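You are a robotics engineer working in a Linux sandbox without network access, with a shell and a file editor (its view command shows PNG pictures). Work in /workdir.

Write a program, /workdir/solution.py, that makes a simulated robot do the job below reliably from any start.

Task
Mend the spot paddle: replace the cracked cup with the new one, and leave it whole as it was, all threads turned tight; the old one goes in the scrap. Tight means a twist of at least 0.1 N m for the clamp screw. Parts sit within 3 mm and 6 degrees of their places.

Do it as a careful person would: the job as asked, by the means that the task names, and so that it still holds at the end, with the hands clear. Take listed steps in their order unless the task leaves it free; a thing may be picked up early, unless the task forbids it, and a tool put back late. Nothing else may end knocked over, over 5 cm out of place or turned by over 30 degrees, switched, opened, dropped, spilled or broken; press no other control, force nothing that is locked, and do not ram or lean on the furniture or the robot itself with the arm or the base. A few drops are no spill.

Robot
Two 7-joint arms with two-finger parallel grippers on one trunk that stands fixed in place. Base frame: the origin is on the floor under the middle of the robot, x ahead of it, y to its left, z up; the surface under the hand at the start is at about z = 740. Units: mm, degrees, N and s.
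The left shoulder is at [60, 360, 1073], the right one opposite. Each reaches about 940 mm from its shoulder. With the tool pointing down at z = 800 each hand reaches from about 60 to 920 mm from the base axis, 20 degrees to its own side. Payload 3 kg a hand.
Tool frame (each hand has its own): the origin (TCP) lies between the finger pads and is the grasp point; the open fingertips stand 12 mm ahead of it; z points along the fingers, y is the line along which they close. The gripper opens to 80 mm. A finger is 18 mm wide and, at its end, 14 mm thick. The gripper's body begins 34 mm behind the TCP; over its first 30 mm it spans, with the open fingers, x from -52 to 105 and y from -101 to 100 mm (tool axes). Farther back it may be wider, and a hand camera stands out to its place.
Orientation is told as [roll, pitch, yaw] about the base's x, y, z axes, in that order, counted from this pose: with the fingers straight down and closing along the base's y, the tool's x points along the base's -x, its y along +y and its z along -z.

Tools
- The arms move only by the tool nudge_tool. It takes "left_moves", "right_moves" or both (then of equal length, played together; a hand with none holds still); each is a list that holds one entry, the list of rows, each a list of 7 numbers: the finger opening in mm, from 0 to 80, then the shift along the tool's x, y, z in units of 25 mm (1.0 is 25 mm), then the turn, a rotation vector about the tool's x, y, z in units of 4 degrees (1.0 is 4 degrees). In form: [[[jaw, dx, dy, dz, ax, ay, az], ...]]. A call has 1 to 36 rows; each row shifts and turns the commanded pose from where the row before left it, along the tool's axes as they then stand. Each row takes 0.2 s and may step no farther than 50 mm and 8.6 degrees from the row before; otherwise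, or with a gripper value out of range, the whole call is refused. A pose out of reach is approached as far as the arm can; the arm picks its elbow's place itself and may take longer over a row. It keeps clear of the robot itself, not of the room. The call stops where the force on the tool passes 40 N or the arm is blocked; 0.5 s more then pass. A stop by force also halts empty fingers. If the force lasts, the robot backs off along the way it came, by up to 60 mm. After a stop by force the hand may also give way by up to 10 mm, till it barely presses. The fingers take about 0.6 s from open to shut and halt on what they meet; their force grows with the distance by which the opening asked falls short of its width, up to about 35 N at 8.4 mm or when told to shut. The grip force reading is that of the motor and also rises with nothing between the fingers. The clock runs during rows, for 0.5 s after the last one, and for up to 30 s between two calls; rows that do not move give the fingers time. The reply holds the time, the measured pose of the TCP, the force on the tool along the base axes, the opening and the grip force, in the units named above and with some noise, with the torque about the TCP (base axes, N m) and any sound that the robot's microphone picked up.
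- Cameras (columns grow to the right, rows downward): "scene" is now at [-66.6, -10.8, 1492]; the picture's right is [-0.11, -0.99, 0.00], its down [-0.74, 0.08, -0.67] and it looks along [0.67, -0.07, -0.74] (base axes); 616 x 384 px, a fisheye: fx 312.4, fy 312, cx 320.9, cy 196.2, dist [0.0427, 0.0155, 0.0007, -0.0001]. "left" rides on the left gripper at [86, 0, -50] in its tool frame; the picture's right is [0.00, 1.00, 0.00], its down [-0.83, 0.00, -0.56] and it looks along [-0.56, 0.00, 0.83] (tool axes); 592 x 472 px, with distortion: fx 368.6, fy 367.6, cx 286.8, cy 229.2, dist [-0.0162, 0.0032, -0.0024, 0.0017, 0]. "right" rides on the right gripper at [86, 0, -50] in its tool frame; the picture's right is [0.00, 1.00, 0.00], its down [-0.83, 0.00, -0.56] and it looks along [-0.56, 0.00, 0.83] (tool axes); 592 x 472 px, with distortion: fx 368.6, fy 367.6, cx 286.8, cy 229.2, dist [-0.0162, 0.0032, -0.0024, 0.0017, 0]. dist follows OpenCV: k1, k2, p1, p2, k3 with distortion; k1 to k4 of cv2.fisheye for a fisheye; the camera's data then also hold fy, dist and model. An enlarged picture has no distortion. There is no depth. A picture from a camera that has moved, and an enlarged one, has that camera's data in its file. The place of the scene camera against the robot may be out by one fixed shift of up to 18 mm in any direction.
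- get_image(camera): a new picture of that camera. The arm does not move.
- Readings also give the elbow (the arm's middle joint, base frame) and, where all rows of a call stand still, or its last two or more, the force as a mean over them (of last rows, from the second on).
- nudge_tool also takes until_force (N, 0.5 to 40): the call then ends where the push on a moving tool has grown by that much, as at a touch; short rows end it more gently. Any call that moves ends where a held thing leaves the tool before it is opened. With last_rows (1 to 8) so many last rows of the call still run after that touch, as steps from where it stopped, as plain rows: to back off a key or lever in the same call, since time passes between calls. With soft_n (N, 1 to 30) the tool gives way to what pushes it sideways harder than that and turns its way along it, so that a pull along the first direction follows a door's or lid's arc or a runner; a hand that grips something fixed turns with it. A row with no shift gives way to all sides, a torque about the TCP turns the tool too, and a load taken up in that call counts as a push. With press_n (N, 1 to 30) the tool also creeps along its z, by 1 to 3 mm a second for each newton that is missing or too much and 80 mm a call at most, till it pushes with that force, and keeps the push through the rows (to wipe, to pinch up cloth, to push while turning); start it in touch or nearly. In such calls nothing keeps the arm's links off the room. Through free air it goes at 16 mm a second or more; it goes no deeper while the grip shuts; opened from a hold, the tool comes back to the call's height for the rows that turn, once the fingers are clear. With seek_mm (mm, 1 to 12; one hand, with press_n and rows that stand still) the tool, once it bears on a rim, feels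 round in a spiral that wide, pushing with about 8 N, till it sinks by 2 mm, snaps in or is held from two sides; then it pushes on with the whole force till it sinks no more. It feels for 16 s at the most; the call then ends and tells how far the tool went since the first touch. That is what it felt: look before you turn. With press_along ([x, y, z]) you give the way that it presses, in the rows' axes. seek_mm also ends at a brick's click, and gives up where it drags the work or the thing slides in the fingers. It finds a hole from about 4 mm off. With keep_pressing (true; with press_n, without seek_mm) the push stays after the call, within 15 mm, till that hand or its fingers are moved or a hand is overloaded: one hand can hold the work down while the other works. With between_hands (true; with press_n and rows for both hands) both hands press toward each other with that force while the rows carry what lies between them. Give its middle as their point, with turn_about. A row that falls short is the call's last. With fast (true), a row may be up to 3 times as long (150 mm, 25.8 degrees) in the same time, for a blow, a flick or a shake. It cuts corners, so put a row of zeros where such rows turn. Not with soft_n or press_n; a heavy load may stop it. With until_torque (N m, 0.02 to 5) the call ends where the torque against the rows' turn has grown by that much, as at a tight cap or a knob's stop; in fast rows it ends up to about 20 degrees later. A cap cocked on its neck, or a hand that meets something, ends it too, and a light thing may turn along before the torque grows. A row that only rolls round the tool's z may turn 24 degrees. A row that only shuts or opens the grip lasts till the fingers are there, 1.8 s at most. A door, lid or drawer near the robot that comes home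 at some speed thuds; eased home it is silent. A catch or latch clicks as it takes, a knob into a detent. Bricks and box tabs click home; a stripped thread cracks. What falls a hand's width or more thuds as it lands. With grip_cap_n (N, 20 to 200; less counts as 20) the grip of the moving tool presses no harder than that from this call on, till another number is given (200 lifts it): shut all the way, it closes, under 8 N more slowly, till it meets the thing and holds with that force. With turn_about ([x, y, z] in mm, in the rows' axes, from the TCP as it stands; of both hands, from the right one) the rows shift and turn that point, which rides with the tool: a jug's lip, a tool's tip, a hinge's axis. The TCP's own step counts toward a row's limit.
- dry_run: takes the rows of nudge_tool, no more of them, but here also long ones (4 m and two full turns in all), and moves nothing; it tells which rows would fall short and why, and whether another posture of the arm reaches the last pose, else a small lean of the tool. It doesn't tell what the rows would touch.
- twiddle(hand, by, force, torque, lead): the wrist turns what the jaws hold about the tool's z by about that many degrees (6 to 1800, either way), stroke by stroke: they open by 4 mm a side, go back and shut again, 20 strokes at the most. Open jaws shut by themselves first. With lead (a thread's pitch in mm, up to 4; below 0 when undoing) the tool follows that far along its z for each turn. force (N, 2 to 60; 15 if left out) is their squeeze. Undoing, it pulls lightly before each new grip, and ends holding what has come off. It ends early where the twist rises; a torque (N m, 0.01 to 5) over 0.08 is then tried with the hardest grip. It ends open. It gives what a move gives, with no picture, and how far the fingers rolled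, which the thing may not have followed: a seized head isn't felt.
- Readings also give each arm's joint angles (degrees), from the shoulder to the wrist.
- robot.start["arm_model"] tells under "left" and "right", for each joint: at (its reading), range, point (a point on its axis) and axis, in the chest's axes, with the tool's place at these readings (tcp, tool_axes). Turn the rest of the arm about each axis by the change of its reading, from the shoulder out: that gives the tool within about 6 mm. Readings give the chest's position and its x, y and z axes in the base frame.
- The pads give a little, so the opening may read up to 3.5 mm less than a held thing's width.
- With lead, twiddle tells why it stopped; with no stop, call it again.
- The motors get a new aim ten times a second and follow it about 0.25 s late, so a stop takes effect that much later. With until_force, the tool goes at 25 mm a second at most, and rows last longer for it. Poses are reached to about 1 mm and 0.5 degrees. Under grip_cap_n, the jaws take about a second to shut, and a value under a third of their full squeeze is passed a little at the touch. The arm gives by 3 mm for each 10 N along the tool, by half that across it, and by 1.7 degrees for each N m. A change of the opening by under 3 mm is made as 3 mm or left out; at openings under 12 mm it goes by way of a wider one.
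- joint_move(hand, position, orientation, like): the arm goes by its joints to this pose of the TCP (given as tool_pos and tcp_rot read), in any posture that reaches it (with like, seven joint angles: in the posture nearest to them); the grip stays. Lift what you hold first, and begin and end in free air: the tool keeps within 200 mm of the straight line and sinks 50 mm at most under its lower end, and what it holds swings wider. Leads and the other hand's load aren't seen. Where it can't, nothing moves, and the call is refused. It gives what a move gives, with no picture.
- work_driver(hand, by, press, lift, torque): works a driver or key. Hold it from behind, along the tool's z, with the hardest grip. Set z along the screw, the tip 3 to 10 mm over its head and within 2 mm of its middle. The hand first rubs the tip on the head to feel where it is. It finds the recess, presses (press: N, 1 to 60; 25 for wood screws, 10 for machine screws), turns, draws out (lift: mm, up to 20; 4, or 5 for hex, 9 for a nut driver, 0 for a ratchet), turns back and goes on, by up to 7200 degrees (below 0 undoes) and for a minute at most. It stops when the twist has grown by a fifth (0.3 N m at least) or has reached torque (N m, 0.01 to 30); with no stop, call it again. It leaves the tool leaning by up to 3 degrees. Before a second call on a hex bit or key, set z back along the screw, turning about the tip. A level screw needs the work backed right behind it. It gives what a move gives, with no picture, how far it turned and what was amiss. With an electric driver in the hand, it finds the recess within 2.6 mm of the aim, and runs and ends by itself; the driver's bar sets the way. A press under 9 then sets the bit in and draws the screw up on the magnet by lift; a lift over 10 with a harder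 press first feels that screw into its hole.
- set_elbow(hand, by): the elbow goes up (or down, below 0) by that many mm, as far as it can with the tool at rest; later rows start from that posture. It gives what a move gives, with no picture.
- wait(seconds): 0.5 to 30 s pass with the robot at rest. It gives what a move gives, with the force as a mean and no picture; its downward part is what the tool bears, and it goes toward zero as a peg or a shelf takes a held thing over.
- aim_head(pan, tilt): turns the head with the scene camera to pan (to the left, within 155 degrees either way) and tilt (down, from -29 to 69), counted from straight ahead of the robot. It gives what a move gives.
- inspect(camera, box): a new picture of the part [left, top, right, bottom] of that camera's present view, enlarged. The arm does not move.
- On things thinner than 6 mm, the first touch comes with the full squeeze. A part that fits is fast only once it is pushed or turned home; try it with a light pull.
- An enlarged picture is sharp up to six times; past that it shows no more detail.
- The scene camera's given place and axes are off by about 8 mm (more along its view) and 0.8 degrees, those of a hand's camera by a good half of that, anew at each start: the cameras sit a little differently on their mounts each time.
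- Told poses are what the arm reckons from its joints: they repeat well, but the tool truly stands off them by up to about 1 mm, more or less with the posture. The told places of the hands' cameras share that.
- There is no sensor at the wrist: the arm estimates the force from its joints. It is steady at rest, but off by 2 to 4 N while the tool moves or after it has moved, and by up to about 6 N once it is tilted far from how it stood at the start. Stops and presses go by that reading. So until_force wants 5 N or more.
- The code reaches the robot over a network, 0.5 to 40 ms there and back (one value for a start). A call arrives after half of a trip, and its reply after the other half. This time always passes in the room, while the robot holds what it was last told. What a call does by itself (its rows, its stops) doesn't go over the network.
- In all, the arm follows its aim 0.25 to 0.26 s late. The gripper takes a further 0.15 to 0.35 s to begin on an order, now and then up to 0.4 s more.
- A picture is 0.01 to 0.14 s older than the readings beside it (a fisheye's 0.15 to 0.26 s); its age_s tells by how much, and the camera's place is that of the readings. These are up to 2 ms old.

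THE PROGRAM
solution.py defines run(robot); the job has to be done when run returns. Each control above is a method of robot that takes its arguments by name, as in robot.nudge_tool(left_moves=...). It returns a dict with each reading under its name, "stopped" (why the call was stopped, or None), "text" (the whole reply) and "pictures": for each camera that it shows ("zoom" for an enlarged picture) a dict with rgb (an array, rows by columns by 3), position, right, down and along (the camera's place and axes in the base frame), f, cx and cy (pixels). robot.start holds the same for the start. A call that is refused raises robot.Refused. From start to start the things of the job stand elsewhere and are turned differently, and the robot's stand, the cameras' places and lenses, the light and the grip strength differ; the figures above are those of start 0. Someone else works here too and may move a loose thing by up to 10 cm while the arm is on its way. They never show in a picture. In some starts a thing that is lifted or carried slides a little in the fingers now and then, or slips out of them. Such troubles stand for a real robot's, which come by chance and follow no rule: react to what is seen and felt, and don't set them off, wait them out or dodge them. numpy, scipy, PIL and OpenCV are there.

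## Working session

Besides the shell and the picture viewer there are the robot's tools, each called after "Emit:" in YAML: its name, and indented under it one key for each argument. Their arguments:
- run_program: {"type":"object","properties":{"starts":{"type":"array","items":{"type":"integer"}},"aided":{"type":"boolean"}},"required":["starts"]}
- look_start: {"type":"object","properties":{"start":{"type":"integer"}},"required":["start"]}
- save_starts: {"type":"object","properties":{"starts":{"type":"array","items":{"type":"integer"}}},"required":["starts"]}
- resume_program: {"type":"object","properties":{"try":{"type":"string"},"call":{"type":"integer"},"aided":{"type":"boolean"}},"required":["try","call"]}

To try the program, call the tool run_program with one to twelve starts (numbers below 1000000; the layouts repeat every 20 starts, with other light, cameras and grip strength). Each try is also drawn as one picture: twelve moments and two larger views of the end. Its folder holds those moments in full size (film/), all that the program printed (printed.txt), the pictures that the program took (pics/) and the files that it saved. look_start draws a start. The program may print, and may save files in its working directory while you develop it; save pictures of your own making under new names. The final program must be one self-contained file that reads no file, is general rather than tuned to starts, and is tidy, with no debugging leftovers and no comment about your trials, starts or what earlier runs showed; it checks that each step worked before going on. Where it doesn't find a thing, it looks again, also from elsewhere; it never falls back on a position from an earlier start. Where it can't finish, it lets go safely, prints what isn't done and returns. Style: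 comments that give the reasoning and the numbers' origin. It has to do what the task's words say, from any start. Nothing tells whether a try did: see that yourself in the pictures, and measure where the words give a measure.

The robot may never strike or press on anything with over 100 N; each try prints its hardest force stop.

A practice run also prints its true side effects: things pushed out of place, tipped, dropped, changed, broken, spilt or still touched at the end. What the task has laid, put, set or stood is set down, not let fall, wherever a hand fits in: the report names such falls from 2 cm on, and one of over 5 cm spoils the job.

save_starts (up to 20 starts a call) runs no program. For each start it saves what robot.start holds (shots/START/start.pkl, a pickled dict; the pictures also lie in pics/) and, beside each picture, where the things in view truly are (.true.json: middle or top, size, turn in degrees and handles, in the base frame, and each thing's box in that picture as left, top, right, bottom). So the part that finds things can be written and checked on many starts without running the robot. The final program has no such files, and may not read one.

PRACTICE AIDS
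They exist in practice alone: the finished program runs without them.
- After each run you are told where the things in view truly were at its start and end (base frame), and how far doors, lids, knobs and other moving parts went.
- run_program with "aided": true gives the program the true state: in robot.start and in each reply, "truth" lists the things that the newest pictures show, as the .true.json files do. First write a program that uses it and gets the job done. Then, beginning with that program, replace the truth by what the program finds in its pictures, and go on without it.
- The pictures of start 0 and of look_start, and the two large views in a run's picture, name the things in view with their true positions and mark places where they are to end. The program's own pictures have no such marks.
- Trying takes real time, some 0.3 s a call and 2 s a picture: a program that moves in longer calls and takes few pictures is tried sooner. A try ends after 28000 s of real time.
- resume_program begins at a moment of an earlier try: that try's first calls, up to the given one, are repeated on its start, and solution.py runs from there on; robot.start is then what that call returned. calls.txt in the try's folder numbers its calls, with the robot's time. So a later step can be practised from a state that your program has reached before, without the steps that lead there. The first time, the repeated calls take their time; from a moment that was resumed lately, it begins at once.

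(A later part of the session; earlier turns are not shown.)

```bash
cd /workdir && cat src/c_vision.py src/d_arm.py
```

```text
# -------------------------------------------------------------------- vision

class View:
    """A picture without distortion, and the pose that it was taken from."""

    def __init__(self, picture, camera, hiding, cast):
        rgb = np.asarray(picture["rgb"], np.uint8)
        self.focal = np.array([picture["f"], picture.get("fy", picture["f"])])
        self.centre = np.array([picture["cx"], picture["cy"]])
        self.size = np.array(rgb.shape[1::-1])
        if picture.get("dist") is not None:
            K = np.r_[np.c_[np.diag(self.focal), self.centre], [[0, 0, 1]]]
            maps = cv2.initUndistortRectifyMap(K, np.array(picture["dist"]), None, K, tuple(self.size), cv2.CV_32FC1)
            rgb = cv2.remap(rgb, *maps, cv2.INTER_CUBIC, borderMode=cv2.BORDER_REPLICATE)
        self.rgb = cv2.GaussianBlur(rgb.astype(np.float32), (0, 0), 0.7)
        self.pose, self.hiding = camera, hiding  # the latter rides in front of the camera
        red, green, blue = np.moveaxis(np.log(self.rgb + 4), 2, 0)
        self.tints = np.dstack([red - green, blue - green, np.log(self.rgb.mean(2) + 4)]) - np.float32(cast)
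        # Most of a picture is flat, so the median slope measures its grain.
        self.grain = float(np.median(norm(np.gradient(self.rgb[::4], axis=1), axis=2)))

    def pixels(self, points, T=SAME):
        """Where points, given in the frame T, fall in the picture."""
        seen = carry(inv(self.pose) @ T, points)
        return seen[:, :2] / np.maximum(seen[:, 2:], 1) * self.focal + self.centre

    def rays(self, uv):
        """The way through each pixel, in the base frame, for 1 mm of depth."""
        return np.c_[(uv - self.centre) / self.focal, np.ones(len(uv))] @ self.pose[:3, :3].T

    def inside(self, uv):
        return np.all((uv > 4) & (uv < self.size - 5), axis=-1)

    def depths(self, uv, solids):
        """How deep in the picture each pixel meets the first solid."""
        rays, depths = self.rays(uv).T.astype(np.float32), np.full(len(uv), 5000.0)
        for S, half in solids + self.hiding.solids:
            eye, way = carry(inv(S), self.pose[:3, 3]), np.float32(S[:3, :3].T) @ rays + 1e-9
            # Solids are shrunk a little, or each would hide its own edges.
            a, b = (np.float32(side * (half - 0.7) - eye)[:, None] / way for side in (-1, 1))
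            enter, leave = np.minimum(a, b).max(0), np.maximum(a, b).min(0)
            depths = np.where((enter > 0) & (enter < leave), np.minimum(depths, enter), depths)
        return depths

    def shown(self, shape, T, around):
        """The part of a shape that this view can see."""
        eye = carry(inv(T), self.pose[:3, 3])[None]
        kept = []
        for rows, margin in (shape.edges, 0), (shape.spots, 1.5):  # a colour is not read right beside another thing
            solids = [(T @ S, half) for S, half in shape.solids] + [(S, half + margin) for S, half in around.solids]
            rows = rows[facing(rows, eye)[0]]
            uv, depth = self.pixels(rows[:, :3], T), carry(inv(self.pose) @ T, rows[:, :3])[:, 2]
            kept.append(rows[self.inside(uv) & (depth > 0) & (depth < self.depths(uv, solids) + 0.1)])
        return Shape(*kept)

    def tints_at(self, uv):
        u, v = uv.round().astype(int).T
        return self.tints[v, u]

    def match(self, edges, T, reach):
        """For each edge point the picture's likeliest edge within `reach` pixels.

        Gives its place, the direction across it, and a weight from 0 to 1.
        """
        uv = self.pixels(edges[:, :3], T)
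        along = self.pixels(edges[:, :3] + 0.1 * edges[:, 3:6], T) - uv
        along /= norm(along, axis=1, keepdims=True) + 1e-9
        across = along[:, ::-1] * [1, -1]
        if not len(uv):
            return uv, across, np.zeros(0)
        offsets = np.arange(-reach - 1, reach + 1.1, 0.5)
        lines = uv[:, None] + offsets[:, None] * across[:, None]
        profile = sum(cv2.remap(self.rgb, (lines + s * along[:, None]).astype(np.float32), None, cv2.INTER_CUBIC,
                                borderMode=cv2.BORDER_REPLICATE) for s in (-1.5, 0, 1.5)) / 3
        slope = norm(profile[:, 2:] - profile[:, :-2], axis=2)
        before, peak, after = slope[:, :-2], slope[:, 1:-1], slope[:, 2:]
        strength = (peak - 2 * self.grain).clip(0) * ((peak >= before) & (peak > after))
        strength /= strength + 3 * self.grain + 2
        best = np.arange(len(uv)), np.argmax(strength / (1 + 2 * (offsets[2:-2] / reach) ** 2), 1)
        between = (after - before)[best] / (2 * peak - before - after)[best].clip(1e-6) / 4
        return uv + (offsets[2:-2][best[1]] + between.clip(-0.3, 0.3))[:, None] * across, across, strength[best]


def facing(rows, eyes):
    """For each eye, which edge points or spots are turned its way."""
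    def front(k):
        return eyes @ rows[:, k:k + 3].T > np.sum(rows[:, :3] * rows[:, k:k + 3], 1)
    if rows.shape[1] == 7:
        return front(3)
    return np.where(rows[:, 12] > 0, front(6) != front(9), front(6) | front(9))


def likeness(tints, colour):
    """1 for the very colour, 0 at the edge of its range, -1 for another one."""
    colour = COLOURS[np.int_(colour)]
    return (1 - np.sum(((tints - colour[..., :3]) / colour[..., 3:]) ** 2, axis=-1)).clip(-1)


class Judge:
    """Weighs what one view says for or against many poses of a shape at once."""

    def __init__(self, view, shape, around, near=None):
        """With no pose `near`, edges that the things around account for don't count."""
        self.view = view
        if near is not None:
            shape = view.shown(shape, near, around)
        every = 1 + len(shape.edges) // (200 if near is not None else 500)
        self.edges, self.spots = (random.permutation(rows)[::every] for rows in (shape.edges, shape.spots))
        grid = np.mgrid[2:view.size[1] + 2:4, 2:view.size[0] + 2:4]
        self.depth = view.depths(grid[::-1].reshape(2, -1).T, around.solids).reshape(grid.shape[1:])
        dx, dy = (cv2.Sobel(view.rgb, cv2.CV_32F, *order) for order in ((1, 0), (0, 1)))
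        # Sobel's kernel multiplies the slope by 8.
        self.lines = cv2.Canny(np.int16(dx), np.int16(dy), 8 * (1 + view.grain), 8 * (2 + 2 * view.grain), L2gradient=True)
        if near is None:
            known = view.shown(around, SAME, Shape()).edges
            ends = np.stack([view.pixels(known[:, :3] + s * known[:, 3:6]) for s in (-2, 2)], 1)
            cv2.polylines(self.lines, list(ends.round().astype(np.int32)), False, 0, 4)
        # For 8 directions, how far each pixel is from an edge that runs that way.
        runs = np.arctan2(2 * np.sum(dx * dy, 2), np.sum(dx * dx - dy * dy, 2)) / np.pi * 4 + 4
        self.distances = np.array([cv2.distanceTransform(np.uint8((self.lines == 0) | (abs((runs - k + 4) % 8 - 4) > 0.9)),
                                                         cv2.DIST_L2, 3) for k in range(8)])

    def cast(self, rows, C):
        """The rows seen at the poses C (camera frame): pose, row, place, pixel."""
        i, j = np.nonzero(facing(rows, -np.einsum("nij,ni->nj", C[:, :3, :3], C[:, :3, 3])))
        seen = (C[:, :3, :3] @ rows[:, :3].T)[i, :, j] + C[i, :3, 3]
        uv = (seen[:, :2] / seen[:, 2:].clip(1) * self.view.focal + self.view.centre + 0.5).astype(int)
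        keep = np.flatnonzero(self.view.inside(uv))
        keep = keep[seen[keep, 2] < self.depth[uv[keep, 1] // 4, uv[keep, 0] // 4] + 3]
        return i[keep], j[keep], seen[keep], uv[keep]

    def rate(self, poses, slack):
        """The evidence for each pose, if edges may be off by `slack` mm."""
        C = inv(self.view.pose) @ poses
        i, j, seen, uv = self.cast(self.edges, C)
        way = (C[:, :3, :3] @ self.edges[:, 3:6].T)[i, :, j]
        way = way[:, :2] * seen[:, 2:] - seen[:, :2] * way[:, 2:]
        runs = np.round(np.arctan2(way[:, 1], way[:, 0]) / np.pi * 8).astype(int) % 8
        off = self.distances[runs, uv[:, 1], uv[:, 0]] / (2 + slack * self.view.focal[0] / seen[:, 2])
        # Faint edges are often missed, so a miss weighs less than a hit; and
        # with much slack a hit says little.
        marks = np.bincount(i, (0.7 - off).clip(-0.3), len(poses)) / (1 + slack / 3)
        i, j, _, uv = self.cast(self.spots, C)
        return marks + np.bincount(i, likeness(self.view.tints_at(uv), self.spots[j, 6]), len(poses))


def scatter(poses, middle, doubt):
    """The poses, each moved at random by about `doubt`, along and about the base's axes."""
    moves = nudge(random.normal(size=(len(poses), 6)) * doubt)
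    centres = poses[:, :3, :3] @ middle + poses[:, :3, 3]
    moves[:, :3, 3] += centres - np.einsum("nij,nj->ni", moves[:, :3, :3], centres)
    return moves @ poses


def climb(judges, poses, middle, doubt, climbers):
    """Lets the best poses climb in ever smaller steps, ever fewer of them; best first."""
    doubt = np.array(doubt, float)
    poses = poses[:, None]
    for step in range(14):
        slack = doubt[:3].max()
        marks = np.concatenate([sum(judge.rate(some, slack) for judge in judges)
                                for some in np.array_split(poses.reshape(-1, 4, 4), 1 + poses.size // 8000)]).reshape(poses.shape[:2])
        order = np.argsort(-marks.max(1))[:max(4, int(climbers * 0.8 ** step))]
        best = poses[order, marks.argmax(1)[order]]
        poses = scatter(np.repeat(best, 16, 0), middle, doubt).reshape(-1, 16, 4, 4)
        poses[:, 0] = best
        doubt *= 0.82
    return best


def adjust(sightings, p, doubt, around, reaches=(5, 3, 2, 1.5)):
    """Improves the numbers p till they lay the shapes' edges on the pictures' edges.

    `sightings` are (view, shape, function from p to the shape's pose);
    `doubt` tells how far from 0 each number may well be.
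    """
    prior = np.diag(np.array(doubt, float) ** -2)
    shown = [view.shown(shape, where(p), around).edges for view, shape, where in sightings]
    for reach in reaches:
        errors, slopes, weights = [], [], []
        for (view, _, where), edges in zip(sightings, shown):
            found, across, weight = view.match(edges, where(p), reach)
            off = [np.sum((view.pixels(edges[:, :3], where(q)) - found) * across, 1) for q in (p, *(p + 0.01 * np.eye(len(p))))]
            errors.append(off[0])
            slopes.append((np.transpose(off[1:]) - off[0][:, None]) / 0.01)
            weights.append(weight)
        error, slope, weight = map(np.concatenate, (errors, slopes, weights))
        step = np.zeros(len(p))
        for _ in range(4):
            # Stray matches fade out.  Neighbouring points err alike, so each
            # counts as if it were good to 1.5 pixels only.
            trust = weight / (1 + ((error + slope @ step) / (0.3 * reach)) ** 2) ** 2 / 1.5 ** 2
            step = -np.linalg.solve(slope.T * trust @ slope + prior, slope.T * trust @ error + prior @ p)
        p = p + step
    return p


def support(shape, T, views, around):
    """The shares of the edges and of the colours that are seen where they should be."""
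    edges, colours = [], []
    for view in views:
        shown = view.shown(shape, T, around)
        found, _, weight = view.match(shown.edges, T, 2)
        edges += list((norm(found - view.pixels(shown.points, T), axis=1) < 1.2) & (weight > 0.1))
        colours += list(likeness(view.tints_at(view.pixels(shown.spots[:, :3], T)), shown.spots[:, 6]) > 0)
    # A glimpse of a few points proves nothing.
    return sum(edges) / max(len(edges), 25), (sum(colours) + 3) / (len(colours) + 3)


def refine(shape, T, views, doubt, around, pivot=None):
    """The pose near T that suits the views best.

    `doubt` is along the base's axes and about them, through `pivot` or the shape's middle.
    """
    pivot = carry(T, shape.middle) if pivot is None else pivot
    centre, starts = pose(*pivot), [STILL]

    def where(p):
        return centre @ nudge(p) @ inv(centre) @ T
    if max(doubt[:3]) > 1:
        judges = [Judge(view, shape, around, T) for view in views]
        found = climb(judges, where(random.normal(size=(200, 6)) * doubt), shape.middle, np.multiply(doubt, 0.5), 12)
        starts += [as_nudge(inv(centre) @ best @ inv(T) @ centre) for best in found]
    # Walls show two edges 3 mm apart, so only a close look tells the right start from its neighbour.
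    found = [where(adjust([(view, shape, where) for view in views], p, doubt, around)) for p in starts]
    return max(found, key=lambda T: support(shape, T, views, around)[0])


def guesses(judge, shape, colour, attitudes, centre, radius, count):
    """Poses that put a spot of the shape on a pixel of its colour near an unexplained edge."""
    view = judge.view
    v, u = np.nonzero((likeness(view.tints, colour) > 0.2) & (judge.distances.min(0) < 6))
    rays = view.rays(np.c_[u, v])
    points = view.pose[:3, 3] + rays * judge.depth[v // 4, u // 4, None]
    near = np.flatnonzero((norm(points[:, :2] - centre[:2], axis=1) < radius) & (points[:, 2] < BOARD_TOP + 80))
    if not len(near):
        return np.zeros((0, 4, 4))
    near, spins = random.choice(near, count), np.zeros((count, 6))
    spins[:, 5] = random.uniform(0, 360, count)
    poses = nudge(spins) @ attitudes[random.integers(len(attitudes), size=count)]
    spots = shape.spots[shape.spots[:, 6] == colour]
    upper = np.argmax((poses[:, 2, :3] @ spots[:, 3:6].T > 0.5) + random.random((count, len(spots))), axis=1)
    spots = np.einsum("nij,nj->ni", poses[:, :3, :3], spots[upper, :3])
    # The shape's lowest point is as high as what the pixel would show without it.
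    heights = spots[:, 2] - np.min(poses[:, 2, :3] @ shape.points[::7].T, axis=1)
    poses[:, :3, 3] = points[near] + rays[near] * (heights / rays[near, 2])[:, None] - spots
    return poses


def search(shape, attitudes, views, around, centre, radius):
    """The likeliest pose within `radius` of a point, or None; `attitudes` are the ways the shape may lie."""
    judges = [Judge(view, shape.outside(), around) for view in views]
    cases = list(product(judges, set(judges[0].spots[:, 6])))
    poses = np.concatenate([guesses(judge, shape, colour, np.array(attitudes), centre, radius, 12000 // len(cases))
                            for judge, colour in cases])
    if not len(poses):
        return None
    # What has only one way to lie stands flat on the board.
    size = np.ptp(shape.points, axis=0).max() / 16
    rise, lean = (size / 2, 4) if len(attitudes) > 1 else (0.7, 0.3)
    found = climb(judges, poses, shape.middle, [size, size, rise, lean, lean, 8], 60)
    found = [refine(shape, T, views, [1, 1, 1, lean, lean, 2], around) for T in found]
    # A pose that is sunk into something else has only borrowed its edges.
    found = [T for T in found if np.mean(around.distances(carry(T, shape.points)) < -2.5) < 0.1]
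    return max(found, key=lambda T: sum(judge.rate(T[None], 0)[0] for judge in judges), default=None)


# ---------------------------------------------------------------------- arms

class Arm:
    """One arm with its camera, moved to poses in the base frame."""

    def __init__(self, robot, name):
        self.robot, self.name = robot, name
        self.side = 1 if name == "left" else -1
        self.shoulder = np.array([60, 360 * self.side, 1073])
        self.reply, self.jaw, self.yaw = robot.start, 80, 0
        self.resync()
        told, camera = robot.start["pictures"][name], np.eye(4)
        camera[:3] = np.transpose([told[key] for key in ("right", "down", "along", "position")])
        self.mount, self.cast = inv(self.pose) @ nudge(as_nudge(camera)), np.zeros(3)
        self.load = self.grip = None  # what it holds, and how
        self.heard = ""

    def reading(self, what):
        return self.reply[f"{self.name}_{what}"]

    @property
    def pose(self):
        T = np.eye(4)
        T[:3, :3] = Rotation.from_euler("xyz", self.reading("tcp_rot"), degrees=True).as_matrix()
        T[:3, 3] = self.reading("tool_pos")
        return T @ DOWN

    @property
    def gap(self):
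        return self.reading("finger_gap")

    @property
    def lag(self):
        """How far the tool is held above its aim; it pushes with 3.3 N a mm."""
        return self.pose[2, 3] - self.aim[2, 3]

    @property
    def body(self):
        """The hand and its load, in the tool's frame."""
        return hand(round(self.gap)) + (self.load.shape.at(inv(self.grip.tool)) if self.load else Shape())

    # Rows add to the pose last commanded, not to the one reached, so that
    # pose is kept account of as `aim`.

    def set_aim(self, T):
        self.aim = T
        self.yaw += wrap(heading(T) - self.yaw)

    def resync(self):
        """After a stop, the robot commands the pose that the tool has."""
        self.set_aim(self.pose)
        self.readings = 1

    def send(self, steps, free=False, **options):
        """Plays (opening, step) pairs.  False if the arm was stopped or fell short."""
        for first in range(0, len(steps), 36):
            some = steps[first:first + 36]
            rows = [[float(jaw), *map(float, np.divide(v, [25, 25, 25, 4, 4, 4]))] for jaw, v in some]
            self.reply = self.robot.nudge_tool(**{self.name + "_moves": [rows]}, **options)
            self.heard += str(self.reply.get("heard", ""))
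            for self.jaw, v in some:
                self.set_aim(self.aim @ nudge(v))
            stopped = self.reply["stopped"]
            if stopped:
                self.resync()
                if "left the tool" in stopped:
                    self.send([(self.jaw, STILL)] * 5)  # the fingers tell only once they have shut
            if self.load and not self.grasps():
                thing, self.load = self.load, None
                thing.pose, thing.lost = self.pose @ inv(self.grip.tool), True
                raise Mishap(f"the {thing.name} slipped out of the fingers")
            if stopped:
                return False
        if free:
            # In free air the reading is the aim plus some 0.5 mm and 0.3
            # degrees of joint friction.  Angles are averaged for longer,
            # since their error grows into a shift on every long move.
            self.readings = min(self.readings + 1, 12)
            error = as_nudge(inv(self.aim) @ self.pose)
            if norm(error[:3]) > 6 or norm(error[3:]) > 3:
                self.resync()
                return False
            self.set_aim(self.aim @ nudge(np.r_[error[:3] / 2, error[3:] / self.readings]))
        return True

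    def set_jaw(self, jaw):
        return self.send([(jaw, STILL)]) or self.send([(jaw, STILL)])

    def grasps(self):
        """Whether the opening suits the grip; the pads give by up to 3.5 mm."""
        return max(0.5, self.grip.width - 4) < self.gap < self.grip.width + 2

    def wrist_middle(self, point):
        """The yaw in the middle of the last joint's range, -209 to 119 degrees."""
        out = point - self.shoulder
        return np.degrees(np.arctan2(out[1], out[0])) - 45 * self.side

    def reaches(self, T):
        return abs(wrap(heading(T) - self.wrist_middle(T[:3, 3]))) < 158 and tilt(T) > 130

    def line(self, A, yaw_a, B, yaw_b, stride):
        """The steps of a straight move, at most `stride` mm and 8 degrees each."""
        lean_a, lean_b = (pose(yaw=-yaw) @ T for yaw, T in ((yaw_a, A), (yaw_b, B)))
        lean = np.r_[0, 0, 0, as_nudge(inv(lean_a) @ lean_b)[3:]]
        count = int(max(norm(B[:3, 3] - A[:3, 3]) / stride, (abs(yaw_b - yaw_a) + norm(lean)) / 8) + 0.999)
        way = []
        for t in np.linspace(0, 1, count + 1):
            T = pose(yaw=yaw_a + t * (yaw_b - yaw_a)) @ lean_a @ nudge(t * lean)
            T[:3, 3] = (1 - t) * A[:3, 3] + t * B[:3, 3]
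            way.append(T)
        return [(self.jaw, as_nudge(inv(a) @ b)) for a, b in zip(way, way[1:])]

    def move(self, goal, stride=8, rest=0, free=True, **options):
        """Goes straight to a pose nearby; `rest` more rows let the arm settle."""
        steps = self.line(self.aim, self.yaw, goal, self.yaw + wrap(heading(goal) - self.yaw), stride)
        return self.send(steps + [(self.jaw, STILL)] * rest, free, **options)

    def travel(self, goal, ceiling):
        """Goes up till hand and load are above that height, across, and down to the pose."""
        points, middle = self.body.points, self.wrist_middle(goal[:3, 3])
        yaw = middle + wrap(heading(goal) - middle)
        if norm(goal[:2, 3] - self.aim[:2, 3]) < 8 and apart(goal, self.aim)[1] < 8:
            return self.move(goal, rest=2)
        start, end = (raised(T, max(0, ceiling - carry(T, points)[:, 2].min())) for T in (self.aim, goal))
        steps = self.line(self.aim, self.yaw, start, self.yaw, 20)
        steps += self.line(start, self.yaw, end, yaw, 25 if self.load else 40)
        return self.send(steps + self.line(end, yaw, goal, yaw, 15) + [(self.jaw, STILL)] * 2, free=True)

    def lower(self, goal, force=12):
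        """Goes gently down to a pose; gives how far short of it the tool is held up."""
        for _ in range(4):  # a knock in passing also ends the call, so go on while that gains
            before = self.pose
            if self.move(goal, 1.5, free=False, until_force=force) or apart(before, self.pose)[0] < 0.7:
                break
        return self.pose[2, 3] - goal[2, 3]

    def touch(self, goal):
        """Feels for a surface at about this pose, with 8 N; gives how far above the pose it is.

        It creeps at 1.5 mm a second: at four times that, the heavy arm already knocks hard on a fixed thing.
        """
        self.move(raised(goal, 2.5))
        self.move(raised(goal, -2.5), 0.3, free=False)
        return self.pose[2, 3] - goal[2, 3]

    def lookout(self, point, distance, yaw):
        """The upright pose that puts a point in the middle of the picture."""
        T = pose(yaw=yaw) @ DOWN
        T[:3, 3] = point - carry(T @ self.mount, np.array([0, 0, distance]))
        return T

    def view(self):
        picture = self.robot.get_image(camera=self.name)["pictures"][self.name]
        return View(picture, self.pose @ self.mount, self.body.at(self.pose), self.cast)

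    def check_grip(self):
        """Measures how the load now lies in the fingers."""
        shape, T = self.load.shape, inv(self.grip.tool)
        box = [190, 230, 390, 440] if shape is SCREW else None  # the finger tips, enlarged
        reply = self.robot.inspect(camera=self.name, box=box) if box else self.robot.get_image(camera=self.name)
        views = [View(reply["pictures"]["zoom" if box else self.name], self.mount, hand(round(self.gap)), self.cast)]
        # The pads let it slide only along them, mostly downward, and turn only about the line
        # between them.  One picture tells depth poorly, so a wider slide has to be plain to be believed.
        best = -1
        for doubt in [0.8, 0.4, 2.5, 0.7, 4, 0.7], [3, 0.5, 4, 1, 8, 1], [8, 0.5, 8, 1, 20, 1]:
            found = refine(shape, T, views, doubt, Shape(), pivot=np.array([0, 0, 8]))
            share = support(shape, found, views, Shape())[0]
            if share > best + 0.09:
                best, self.grip = share, Grip(inv(found), self.grip.opening, self.grip.width)
```

Emit:
run_program:
  starts: [180,181,182,183,184,185,186,187,188,189,190,191]
  aided: true

```text
start 180: the program ran to its end; ended at 1018 s after 526 calls; force stops 1, the hardest at 40 N; side effects: none; picture: runs/034_start180/film.png
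truly, at the start (base frame, mm): new cup middle [595.0, 250.0, 765.0], turned -90.0 degrees; rubber pad strip middle [455.0, 50.0, 794.0], turned -90.0 degrees; clamp bar middle [455.0, 50.0, 801.0], turned -90.0 degrees; screw cover middle [455.0, 50.0, 813.0], turned -90.0 degrees; cracked cup middle [414.0, 50.0, 783.0], turned -90.0 degrees; scrap top [575.0, -90.0, 752.0], turned -90.0 degrees; red scrap tray middle [575.0, -90.0, 760.0], turned -90.0 degrees; cross screwdriver middle [435.0, -208.0, 763.0], turned 0.0 degrees; paddle carrier middle [427.0, 50.0, 780.0], turned -90.0 degrees; spot paddle board middle [485.0, 50.0, 756.0], turned -90.0 degrees; spot paddle leaflet middle [786.0, 60.0, 873.0], turned -86.0 degrees
truly, at the end (base frame, mm): new cup middle [415.0, 50.0, 783.0], turned -90.0 degrees; rubber pad strip middle [455.0, 50.0, 794.0], turned -90.0 degrees; clamp bar middle [455.0, 50.0, 801.0], turned -90.0 degrees; clamp screw middle [455.0, 14.0, 796.0], turned 123.0 degrees; screw cover middle [455.0, 50.0, 813.0], turned -90.0 degrees; cracked cup middle [575.0, -90.0, 769.0], turned 90.0 degrees; scrap top [575.0, -90.0, 752.0], turned -90.0 degrees
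[430s #199] Trying again: the new cup slipped out of the fingers.
[1011s #523] The paddle is mended.
cpu 37

start 181: the program ran to its end; ended at 1067 s after 548 calls; force stops 0; side effects: none; picture: runs/034_start181/film.png
truly, at the start (base frame, mm): new cup middle [629.0, -31.0, 765.0], turned 11.0 degrees; rubber pad strip middle [505.0, -50.0, 794.0], turned -90.0 degrees; clamp bar middle [505.0, -50.0, 801.0], turned -90.0 degrees; screw cover middle [505.0, -50.0, 813.0], turned -90.0 degrees; cracked cup middle [464.0, -50.0, 783.0], turned -90.0 degrees; scrap top [625.0, -190.0, 752.0], turned -90.0 degrees; cross screwdriver middle [485.0, -308.0, 763.0], turned 0.0 degrees; red scrap tray middle [625.0, -190.0, 760.0], turned -90.0 degrees; paddle carrier middle [477.0, -50.0, 780.0], turned -90.0 degrees; spot paddle board middle [535.0, -50.0, 756.0], turned -90.0 degrees; spot paddle leaflet middle [836.0, -3.0, 873.0], turned -94.0 degrees
truly, at the end (base frame, mm): new cup middle [464.0, -51.0, 783.0], turned -90.0 degrees; rubber pad strip middle [504.0, -51.0, 794.0], turned -90.0 degrees; clamp bar middle [504.0, -51.0, 801.0], turned -90.0 degrees; clamp screw middle [505.0, -15.0, 796.0], turned 155.0 degrees; clamp screw middle [504.0, -87.0, 796.0], turned 148.0 degrees; screw cover middle [505.0, -51.0, 813.0], turned -91.0 degrees; cracked cup middle [625.0, -190.0, 769.0], turned 0.0 degrees; scrap top [625.0, -190.0, 752.0], turned -90.0 degrees; cross screwdriver middle [485.0, -308.0, 763.0], turned 0.0 degrees; sponge middle [690.0, 720.0, 820.0]; disinfectant spray middle [680.0, 867.0, 917.0], turned 0.0 degrees
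truly, parts that move: disinfectant spray trigger turns from 0 (shut) to 22 (open) degrees: -0 at the start, -0 to -0 on the way, -0 at the end
[391s #177] Trying again: the cracked cup slipped out of the fingers.
[523s #252] Trying again: the pad strip slipped out of the fingers.
[1060s #545] The paddle is mended.
cpu 40

start 182: the program ran to its end; ended at 586 s after 298 calls; force stops 0; side effects: none; picture: runs/034_start182/film.png
truly, at the start (base frame, mm): new cup middle [695.0, 250.0, 765.0], turned -90.0 degrees; rubber pad strip middle [555.0, 50.0, 794.0], turned -90.0 degrees; clamp bar middle [555.0, 50.0, 801.0], turned -90.0 degrees; screw cover middle [555.0, 50.0, 813.0], turned -90.0 degrees; cracked cup middle [514.0, 50.0, 783.0], turned -90.0 degrees; scrap top [675.0, -90.0, 752.0], turned -90.0 degrees; cross screwdriver middle [535.0, -208.0, 763.0], turned 0.0 degrees; red scrap tray middle [675.0, -90.0, 760.0], turned -90.0 degrees; paddle carrier middle [527.0, 50.0, 780.0], turned -90.0 degrees; spot paddle board middle [585.0, 50.0, 756.0], turned -90.0 degrees; spot paddle leaflet middle [881.0, 18.0, 873.0], turned -87.0 degrees
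truly, at the end (base frame, mm): new cup middle [589.0, 139.0, 783.0], turned -91.0 degrees; rubber pad strip middle [577.0, 240.0, 758.0], turned -90.0 degrees; clamp bar middle [519.0, 240.0, 760.0], turned -90.0 degrees; clamp screw middle [515.0, -85.0, 763.0], turned 136.0 degrees; clamp screw middle [515.0, -130.0, 763.0], turned 135.0 degrees; screw cover middle [462.0, 202.0, 761.0], turned -79.0 degrees; cracked cup middle [674.0, -91.0, 769.0], turned 90.0 degrees; scrap top [675.0, -90.0, 752.0], turned -90.0 degrees
[60s #31] Trying again: the screw cover slipped out of the fingers.
[460s #209] Trying again: the new cup slipped out of the fingers.
[492s #229] Trying again: the hand did not get to the new cup.
[502s #237] Trying again: the hand did not get to the new cup.
[513s #245] Trying again: the hand did not get to the new cup.
[523s #253] Trying again: the hand did not get to the new cup.
[534s #261] Trying again: the hand did not get to the new cup.
[544s #269] Trying again: the hand did not get to the new cup.
[555s #277] Trying again: the hand did not get to the new cup.
[566s #285] Trying again: the hand did not get to the new cup.
[576s #293] Trying again: the hand did not get to the new cup.
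[578s #295] Giving up: the new cup could not be put in its place. Not done: fit the new cup; fit the pad strip; fit the clamp bar; do up the left screw; do up the right screw; press the cover on.
cpu 29

start 183: the program ran to its end; ended at 502 s after 238 calls; force stops 0; side effects: none; picture: runs/034_start183/film.png
truly, at the start (base frame, mm): new cup middle [523.0, 139.0, 765.0], turned -83.0 degrees; rubber pad strip middle [405.0, 0.0, 794.0], turned -90.0 degrees; clamp bar middle [405.0, 0.0, 801.0], turned -90.0 degrees; screw cover middle [405.0, 0.0, 813.0], turned -90.0 degrees; cracked cup middle [364.0, 0.0, 783.0], turned -90.0 degrees; scrap top [525.0, -140.0, 752.0], turned -90.0 degrees; red scrap tray middle [525.0, -140.0, 760.0], turned -90.0 degrees; cross screwdriver middle [385.0, -258.0, 763.0], turned 0.0 degrees; spot paddle leaflet middle [745.0, -25.0, 873.0], turned -85.0 degrees; paddle carrier middle [377.0, 0.0, 780.0], turned -90.0 degrees; spot paddle board middle [435.0, 0.0, 756.0], turned -90.0 degrees; yellow sorting bin middle [900.0, 395.0, 767.0], turned -90.0 degrees
truly, at the end (base frame, mm): new cup middle [523.0, 139.0, 765.0], turned -83.0 degrees; rubber pad strip middle [404.0, -1.0, 794.0], turned -91.0 degrees; clamp bar middle [396.0, 59.0, 791.0], turned -92.0 degrees; clamp screw middle [365.0, -136.0, 763.0], turned 140.0 degrees; clamp screw middle [365.0, -181.0, 763.0], turned 137.0 degrees; screw cover middle [310.0, 189.0, 762.0], turned -90.0 degrees; cracked cup middle [363.0, 0.0, 783.0], turned -92.0 degrees; scrap top [525.0, -140.0, 752.0], turned -90.0 degrees; sponge middle [590.0, 770.0, 820.0]; cross screwdriver middle [385.0, -258.0, 763.0], turned 0.0 degrees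; disinfectant spray middle [580.0, 917.0, 917.0], turned 0.0 degrees
truly, parts that move: disinfectant spray trigger turns from 0 (shut) to 22 (open) degrees: -0 at the start, -0 to -0 on the way, -0 at the end
[325s #134] Trying again: the clamp bar slipped out of the fingers.
[492s #235] Giving up: the clamp bar was not found. Not done: take the clamp bar off; take the pad strip off; scrap the cracked cup; fit the new cup; fit the pad strip; fit the clamp bar; do up the left screw; do up the right screw; press the cover on.
cpu 43

start 184: the program ran to its end; ended at 420 s after 190 calls; force stops 0; side effects: none; picture: runs/034_start184/film.png
truly, at the start (base frame, mm): new cup middle [669.0, 193.0, 765.0], turned -109.0 degrees; rubber pad strip middle [505.0, -100.0, 794.0], turned -90.0 degrees; clamp bar middle [505.0, -100.0, 801.0], turned -90.0 degrees; screw cover middle [505.0, -100.0, 813.0], turned -90.0 degrees; cracked cup middle [464.0, -100.0, 783.0], turned -90.0 degrees; scrap top [625.0, -240.0, 752.0], turned -90.0 degrees; cross screwdriver middle [485.0, -358.0, 763.0], turned 0.0 degrees; red scrap tray middle [625.0, -240.0, 760.0], turned -90.0 degrees; paddle carrier middle [477.0, -100.0, 780.0], turned -90.0 degrees; spot paddle board middle [535.0, -100.0, 756.0], turned -90.0 degrees; spot paddle leaflet middle [861.0, -134.0, 873.0], turned -95.0 degrees
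truly, at the end (base frame, mm): new cup middle [669.0, 193.0, 765.0], turned -109.0 degrees; rubber pad strip middle [504.0, -101.0, 794.0], turned -90.0 degrees; clamp bar middle [493.0, -38.0, 789.0], turned -99.0 degrees; clamp screw middle [465.0, -235.0, 763.0], turned 131.0 degrees; clamp screw middle [465.0, -280.0, 763.0], turned 126.0 degrees; screw cover middle [414.0, 91.0, 762.0], turned -89.0 degrees; cracked cup middle [464.0, -101.0, 783.0], turned -90.0 degrees; scrap top [625.0, -240.0, 752.0], turned -90.0 degrees; cross screwdriver middle [485.0, -358.0, 763.0], turned 0.0 degrees; sponge middle [690.0, 670.0, 820.0]; disinfectant spray middle [680.0, 817.0, 917.0], turned 0.0 degrees
[81s #43] Trying again: the screw cover slipped out of the fingers.
[388s #173] Trying again: the clamp bar slipped out of the fingers.
[412s #187] Giving up: the clamp bar lies so that it cannot be grasped. Not done: take the clamp bar off; take the pad strip off; scrap the cracked cup; fit the new cup; fit the pad strip; fit the clamp bar; do up the left screw; do up the right screw; press the cover on.
cpu 22

start 185: the program ran to its end; ended at 433 s after 191 calls; force stops 0; side effects: none; picture: runs/034_start185/film.png
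truly, at the start (base frame, mm): new cup middle [485.0, 229.0, 765.0], turned -173.0 degrees; clamp bar middle [405.0, -50.0, 801.0], turned -90.0 degrees; screw cover middle [405.0, -50.0, 813.0], turned -90.0 degrees; cracked cup middle [364.0, -50.0, 783.0], turned -90.0 degrees; scrap top [525.0, -190.0, 752.0], turned -90.0 degrees; red scrap tray middle [525.0, -190.0, 760.0], turned -90.0 degrees; spot paddle leaflet middle [726.0, 7.0, 873.0], turned -92.0 degrees; cross screwdriver middle [385.0, -308.0, 763.0], turned 0.0 degrees; spot paddle board middle [435.0, -50.0, 756.0], turned -90.0 degrees; paddle carrier middle [377.0, -50.0, 780.0], turned -90.0 degrees
truly, at the end (base frame, mm): new cup middle [485.0, 229.0, 765.0], turned -173.0 degrees; rubber pad strip middle [405.0, -51.0, 794.0], turned -90.0 degrees; clamp bar middle [374.0, 108.0, 760.0], turned -90.0 degrees; clamp screw middle [365.0, -186.0, 763.0], turned 132.0 degrees; clamp screw middle [365.0, -230.0, 763.0], turned 128.0 degrees; screw cover middle [313.0, 140.0, 762.0], turned -90.0 degrees; cracked cup middle [364.0, -50.0, 783.0], turned -90.0 degrees; scrap top [525.0, -190.0, 752.0], turned -90.0 degrees; sponge middle [590.0, 720.0, 820.0]; cross screwdriver middle [385.0, -308.0, 763.0], turned 0.0 degrees; disinfectant spray middle [580.0, 867.0, 917.0], turned 0.0 degrees
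truly, parts that move: disinfectant spray trigger turns from 0 (shut) to 22 (open) degrees: -0 at the start, -0 to -0 on the way, -0 at the end
[360s #150] Trying again: the clamp bar slipped out of the fingers.
[425s #188] Giving up: the clamp bar lies so that it cannot be grasped. Not done: take the clamp bar off; take the pad strip off; scrap the cracked cup; fit the new cup; fit the pad strip; fit the clamp bar; do up the left screw; do up the right screw; press the cover on.
cpu 27

start 186: the program ran to its end; ended at 561 s after 285 calls; force stops 0; side effects: none; picture: runs/034_start186/film.png
truly, at the start (base frame, mm): new cup middle [597.0, 69.0, 765.0], turned -128.0 degrees; clamp bar middle [455.0, -50.0, 801.0], turned -90.0 degrees; screw cover middle [455.0, -50.0, 813.0], turned -90.0 degrees; cracked cup middle [414.0, -50.0, 783.0], turned -90.0 degrees; scrap top [575.0, -190.0, 752.0], turned -90.0 degrees; red scrap tray middle [575.0, -190.0, 760.0], turned -90.0 degrees; cross screwdriver middle [435.0, -308.0, 763.0], turned 0.0 degrees; spot paddle leaflet middle [797.0, -92.0, 873.0], turned -86.0 degrees; spot paddle board middle [485.0, -50.0, 756.0], turned -90.0 degrees; paddle carrier middle [427.0, -50.0, 780.0], turned -90.0 degrees
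truly, at the end (base frame, mm): new cup middle [414.0, -51.0, 783.0], turned -89.0 degrees; rubber pad strip middle [455.0, -50.0, 794.0], turned -90.0 degrees; clamp bar middle [430.0, 47.0, 758.0], turned -108.0 degrees; clamp screw middle [415.0, -186.0, 763.0], turned 133.0 degrees; clamp screw middle [415.0, -230.0, 763.0], turned 123.0 degrees; screw cover middle [363.0, 139.0, 762.0], turned -90.0 degrees; cracked cup middle [575.0, -191.0, 769.0], turned 180.0 degrees; scrap top [575.0, -190.0, 752.0], turned -90.0 degrees; sponge middle [640.0, 720.0, 820.0]; cross screwdriver middle [435.0, -308.0, 763.0], turned 0.0 degrees; disinfectant spray middle [630.0, 867.0, 917.0], turned 0.0 degrees
[355s #155] Trying again: the pad strip slipped out of the fingers.
[530s #268] Trying again: the clamp bar slipped out of the fingers.
[553s #282] Giving up: the clamp bar lies so that it cannot be grasped. Not done: fit the clamp bar; do up the left screw; do up the right screw; press the cover on.
cpu 33

start 187: the program ran to its end; ended at 1130 s after 581 calls; force stops 1, the hardest at 40 N; side effects: none; picture: runs/034_start187/film.png
truly, at the start (base frame, mm): new cup middle [591.0, 112.0, 765.0], turned 88.0 degrees; clamp bar middle [455.0, 0.0, 801.0], turned -90.0 degrees; screw cover middle [455.0, 0.0, 813.0], turned -90.0 degrees; cracked cup middle [414.0, 0.0, 783.0], turned -90.0 degrees; scrap top [575.0, -140.0, 752.0], turned -90.0 degrees; cross screwdriver middle [435.0, -258.0, 763.0], turned 0.0 degrees; red scrap tray middle [575.0, -140.0, 760.0], turned -90.0 degrees; spot paddle board middle [485.0, 0.0, 756.0], turned -90.0 degrees; paddle carrier middle [427.0, 0.0, 780.0], turned -90.0 degrees; spot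 paddle leaflet middle [824.0, -36.0, 873.0], turned -87.0 degrees
truly, at the end (base frame, mm): new cup middle [415.0, 2.0, 783.0], turned -90.0 degrees; rubber pad strip middle [456.0, 1.0, 794.0], turned -90.0 degrees; clamp bar middle [456.0, 1.0, 801.0], turned -90.0 degrees; clamp screw middle [456.0, 37.0, 796.0], turned -168.0 degrees; clamp screw middle [456.0, -35.0, 796.0], turned 152.0 degrees; screw cover middle [456.0, 1.0, 813.0], turned -90.0 degrees; cracked cup middle [575.0, -138.0, 769.0], turned 0.0 degrees; scrap top [575.0, -140.0, 752.0], turned -90.0 degrees; sponge middle [640.0, 770.0, 820.0]; cross screwdriver middle [435.0, -258.0, 763.0], turned 0.0 degrees
[353s #155] Trying again: the pad strip slipped out of the fingers.
[543s #274] Trying again: the clamp bar slipped out of the fingers.
[1124s #578] The paddle is mended.
cpu 51

start 188: the program ran to its end; ended at 487 s after 223 calls; force stops 0; side effects: none; picture: runs/034_start188/film.png
truly, at the start (base frame, mm): new cup middle [647.0, 48.0, 765.0], turned -126.0 degrees; clamp bar middle [505.0, -100.0, 801.0], turned -90.0 degrees; screw cover middle [505.0, -100.0, 813.0], turned -90.0 degrees; cracked cup middle [464.0, -100.0, 783.0], turned -90.0 degrees; scrap top [625.0, -240.0, 752.0], turned -90.0 degrees; cross screwdriver middle [485.0, -358.0, 763.0], turned 0.0 degrees; spot paddle leaflet middle [836.0, -73.0, 873.0], turned -90.0 degrees; red scrap tray middle [625.0, -240.0, 760.0], turned -90.0 degrees; paddle carrier middle [477.0, -100.0, 780.0], turned -90.0 degrees; spot paddle board middle [535.0, -100.0, 756.0], turned -90.0 degrees
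truly, at the end (base frame, mm): new cup middle [647.0, 48.0, 765.0], turned -126.0 degrees; rubber pad strip middle [505.0, -100.0, 794.0], turned -91.0 degrees; clamp bar middle [498.0, -41.0, 791.0], turned -89.0 degrees; clamp screw middle [465.0, -235.0, 763.0], turned 130.0 degrees; clamp screw middle [466.0, -279.0, 763.0], turned 122.0 degrees; screw cover middle [413.0, 90.0, 762.0], turned -90.0 degrees; cracked cup middle [464.0, -100.0, 783.0], turned -90.0 degrees; scrap top [625.0, -240.0, 752.0], turned -90.0 degrees; cross screwdriver middle [485.0, -358.0, 763.0], turned 0.0 degrees
[328s #134] Trying again: the clamp bar slipped out of the fingers.
[478s #220] Giving up: the clamp bar lies so that it cannot be grasped. Not done: take the clamp bar off; take the pad strip off; scrap the cracked cup; fit the new cup; fit the pad strip; fit the clamp bar; do up the left screw; do up the right screw; press the cover on.
cpu 38

start 189: the program ran to its end; ended at 458 s after 212 calls; force stops 0; side effects: none; picture: runs/034_start189/film.png
truly, at the start (base frame, mm): new cup middle [595.0, 200.0, 765.0], turned -90.0 degrees; clamp bar middle [455.0, 0.0, 801.0], turned -90.0 degrees; screw cover middle [455.0, 0.0, 813.0], turned -90.0 degrees; cracked cup middle [414.0, 0.0, 783.0], turned -90.0 degrees; scrap top [575.0, -140.0, 752.0], turned -90.0 degrees; spot paddle leaflet middle [779.0, -4.0, 873.0], turned -92.0 degrees; red scrap tray middle [575.0, -140.0, 760.0], turned -90.0 degrees; spot paddle board middle [485.0, 0.0, 756.0], turned -90.0 degrees; paddle carrier middle [427.0, 0.0, 780.0], turned -90.0 degrees; cross screwdriver middle [435.0, -258.0, 763.0], turned 0.0 degrees
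truly, at the end (base frame, mm): new cup middle [594.0, 200.0, 765.0], turned -90.0 degrees; rubber pad strip middle [455.0, 0.0, 794.0], turned -90.0 degrees; clamp bar middle [437.0, 82.0, 780.0], turned -83.0 degrees; clamp screw middle [415.0, -135.0, 763.0], turned 129.0 degrees; clamp screw middle [415.0, -180.0, 763.0], turned 136.0 degrees; screw cover middle [361.0, 189.0, 762.0], turned -90.0 degrees; cracked cup middle [414.0, 0.0, 783.0], turned -90.0 degrees; scrap top [575.0, -140.0, 752.0], turned -90.0 degrees; sponge middle [640.0, 770.0, 820.0]; cross screwdriver middle [435.0, -258.0, 763.0], turned 0.0 degrees
truly, parts that move: disinfectant spray trigger turns from 0 (shut) to 22 (open) degrees: -0 at the start, -0 to -0 on the way, -0 at the end
[323s #135] Trying again: the clamp bar slipped out of the fingers.
[450s #209] Giving up: the clamp bar lies so that it cannot be grasped. Not done: take the clamp bar off; take the pad strip off; scrap the cracked cup; fit the new cup; fit the pad strip; fit the clamp bar; do up the left screw; do up the right screw; press the cover on.
cpu 34

start 190: the program ran to its end; ended at 1128 s after 581 calls; force stops 1, the hardest at 40 N; side effects: none; picture: runs/034_start190/film.png
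truly, at the start (base frame, mm): new cup middle [563.0, 223.0, 765.0], turned 171.0 degrees; clamp bar middle [405.0, -50.0, 801.0], turned -90.0 degrees; screw cover middle [405.0, -50.0, 813.0], turned -90.0 degrees; cracked cup middle [364.0, -50.0, 783.0], turned -90.0 degrees; scrap top [525.0, -190.0, 752.0], turned -90.0 degrees; red scrap tray middle [525.0, -190.0, 760.0], turned -90.0 degrees; cross screwdriver middle [385.0, -308.0, 763.0], turned 0.0 degrees; spot paddle leaflet middle [756.0, -105.0, 873.0], turned -82.0 degrees; spot paddle board middle [435.0, -50.0, 756.0], turned -90.0 degrees; paddle carrier middle [377.0, -50.0, 780.0], turned -90.0 degrees
truly, at the end (base frame, mm): new cup middle [365.0, -54.0, 783.0], turned -89.0 degrees; rubber pad strip middle [405.0, -53.0, 794.0], turned -89.0 degrees; clamp bar middle [405.0, -53.0, 801.0], turned -89.0 degrees; clamp screw middle [404.0, -89.0, 796.0], turned 102.0 degrees; screw cover middle [405.0, -53.0, 813.0], turned -92.0 degrees; cracked cup middle [525.0, -189.0, 769.0], turned -90.0 degrees; scrap top [525.0, -190.0, 752.0], turned -90.0 degrees; sponge middle [590.0, 720.0, 820.0]; cross screwdriver middle [385.0, -308.0, 763.0], turned 0.0 degrees; disinfectant spray middle [580.0, 867.0, 917.0], turned 0.0 degrees
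truly, parts that move: disinfectant spray trigger turns from 0 (shut) to 22 (open) degrees: -0 at the start, -0 to -0 on the way, -0 at the end
[59s #31] Trying again: the screw cover slipped out of the fingers.
[347s #144] Trying again: the clamp bar slipped out of the fingers.
[514s #243] Trying again: the pad strip slipped out of the fingers.
[557s #271] Trying again: the pad strip slipped out of the fingers.
[1121s #578] The paddle is mended.
cpu 47

start 191: the program ran to its end; ended at 140 s after 86 calls; force stops 0; side effects: none; picture: runs/034_start191/film.png
truly, at the start (base frame, mm): new cup middle [545.0, 150.0, 765.0], turned -90.0 degrees; clamp bar middle [405.0, -50.0, 801.0], turned -90.0 degrees; screw cover middle [405.0, -50.0, 813.0], turned -90.0 degrees; cracked cup middle [364.0, -50.0, 783.0], turned -90.0 degrees; scrap top [525.0, -190.0, 752.0], turned -90.0 degrees; red scrap tray middle [525.0, -190.0, 760.0], turned -90.0 degrees; cross screwdriver middle [385.0, -308.0, 763.0], turned 0.0 degrees; spot paddle leaflet middle [733.0, -25.0, 873.0], turned -93.0 degrees; spot paddle board middle [435.0, -50.0, 756.0], turned -90.0 degrees; paddle carrier middle [377.0, -50.0, 780.0], turned -90.0 degrees; yellow sorting bin middle [900.0, 345.0, 767.0], turned -90.0 degrees; grey sorting bin middle [900.0, -445.0, 767.0], turned -90.0 degrees
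truly, at the end (base frame, mm): new cup middle [544.0, 150.0, 765.0], turned -90.0 degrees; clamp bar middle [405.0, -50.0, 801.0], turned -90.0 degrees; screw cover middle [247.0, 140.0, 751.0], turned -90.0 degrees; cracked cup middle [364.0, -50.0, 783.0], turned -90.0 degrees; scrap top [525.0, -190.0, 752.0], turned -90.0 degrees; paddle carrier middle [377.0, -50.0, 780.0], turned -90.0 degrees; spot paddle board middle [435.0, -50.0, 756.0], turned -90.0 degrees; cross screwdriver middle [385.0, -308.0, 763.0], turned 0.0 degrees
[61s #31] Trying again: the screw cover slipped out of the fingers.
[137s #83] Giving up: the screw cover lies so that it cannot be grasped. Not done: take the cover off; take the left screw out; take the right screw out; take the clamp bar off; take the pad strip off; scrap the cracked cup; fit the new cup; fit the pad strip; fit the clamp bar; do up the left screw; do up the right screw; press the cover on.
cpu 16
```

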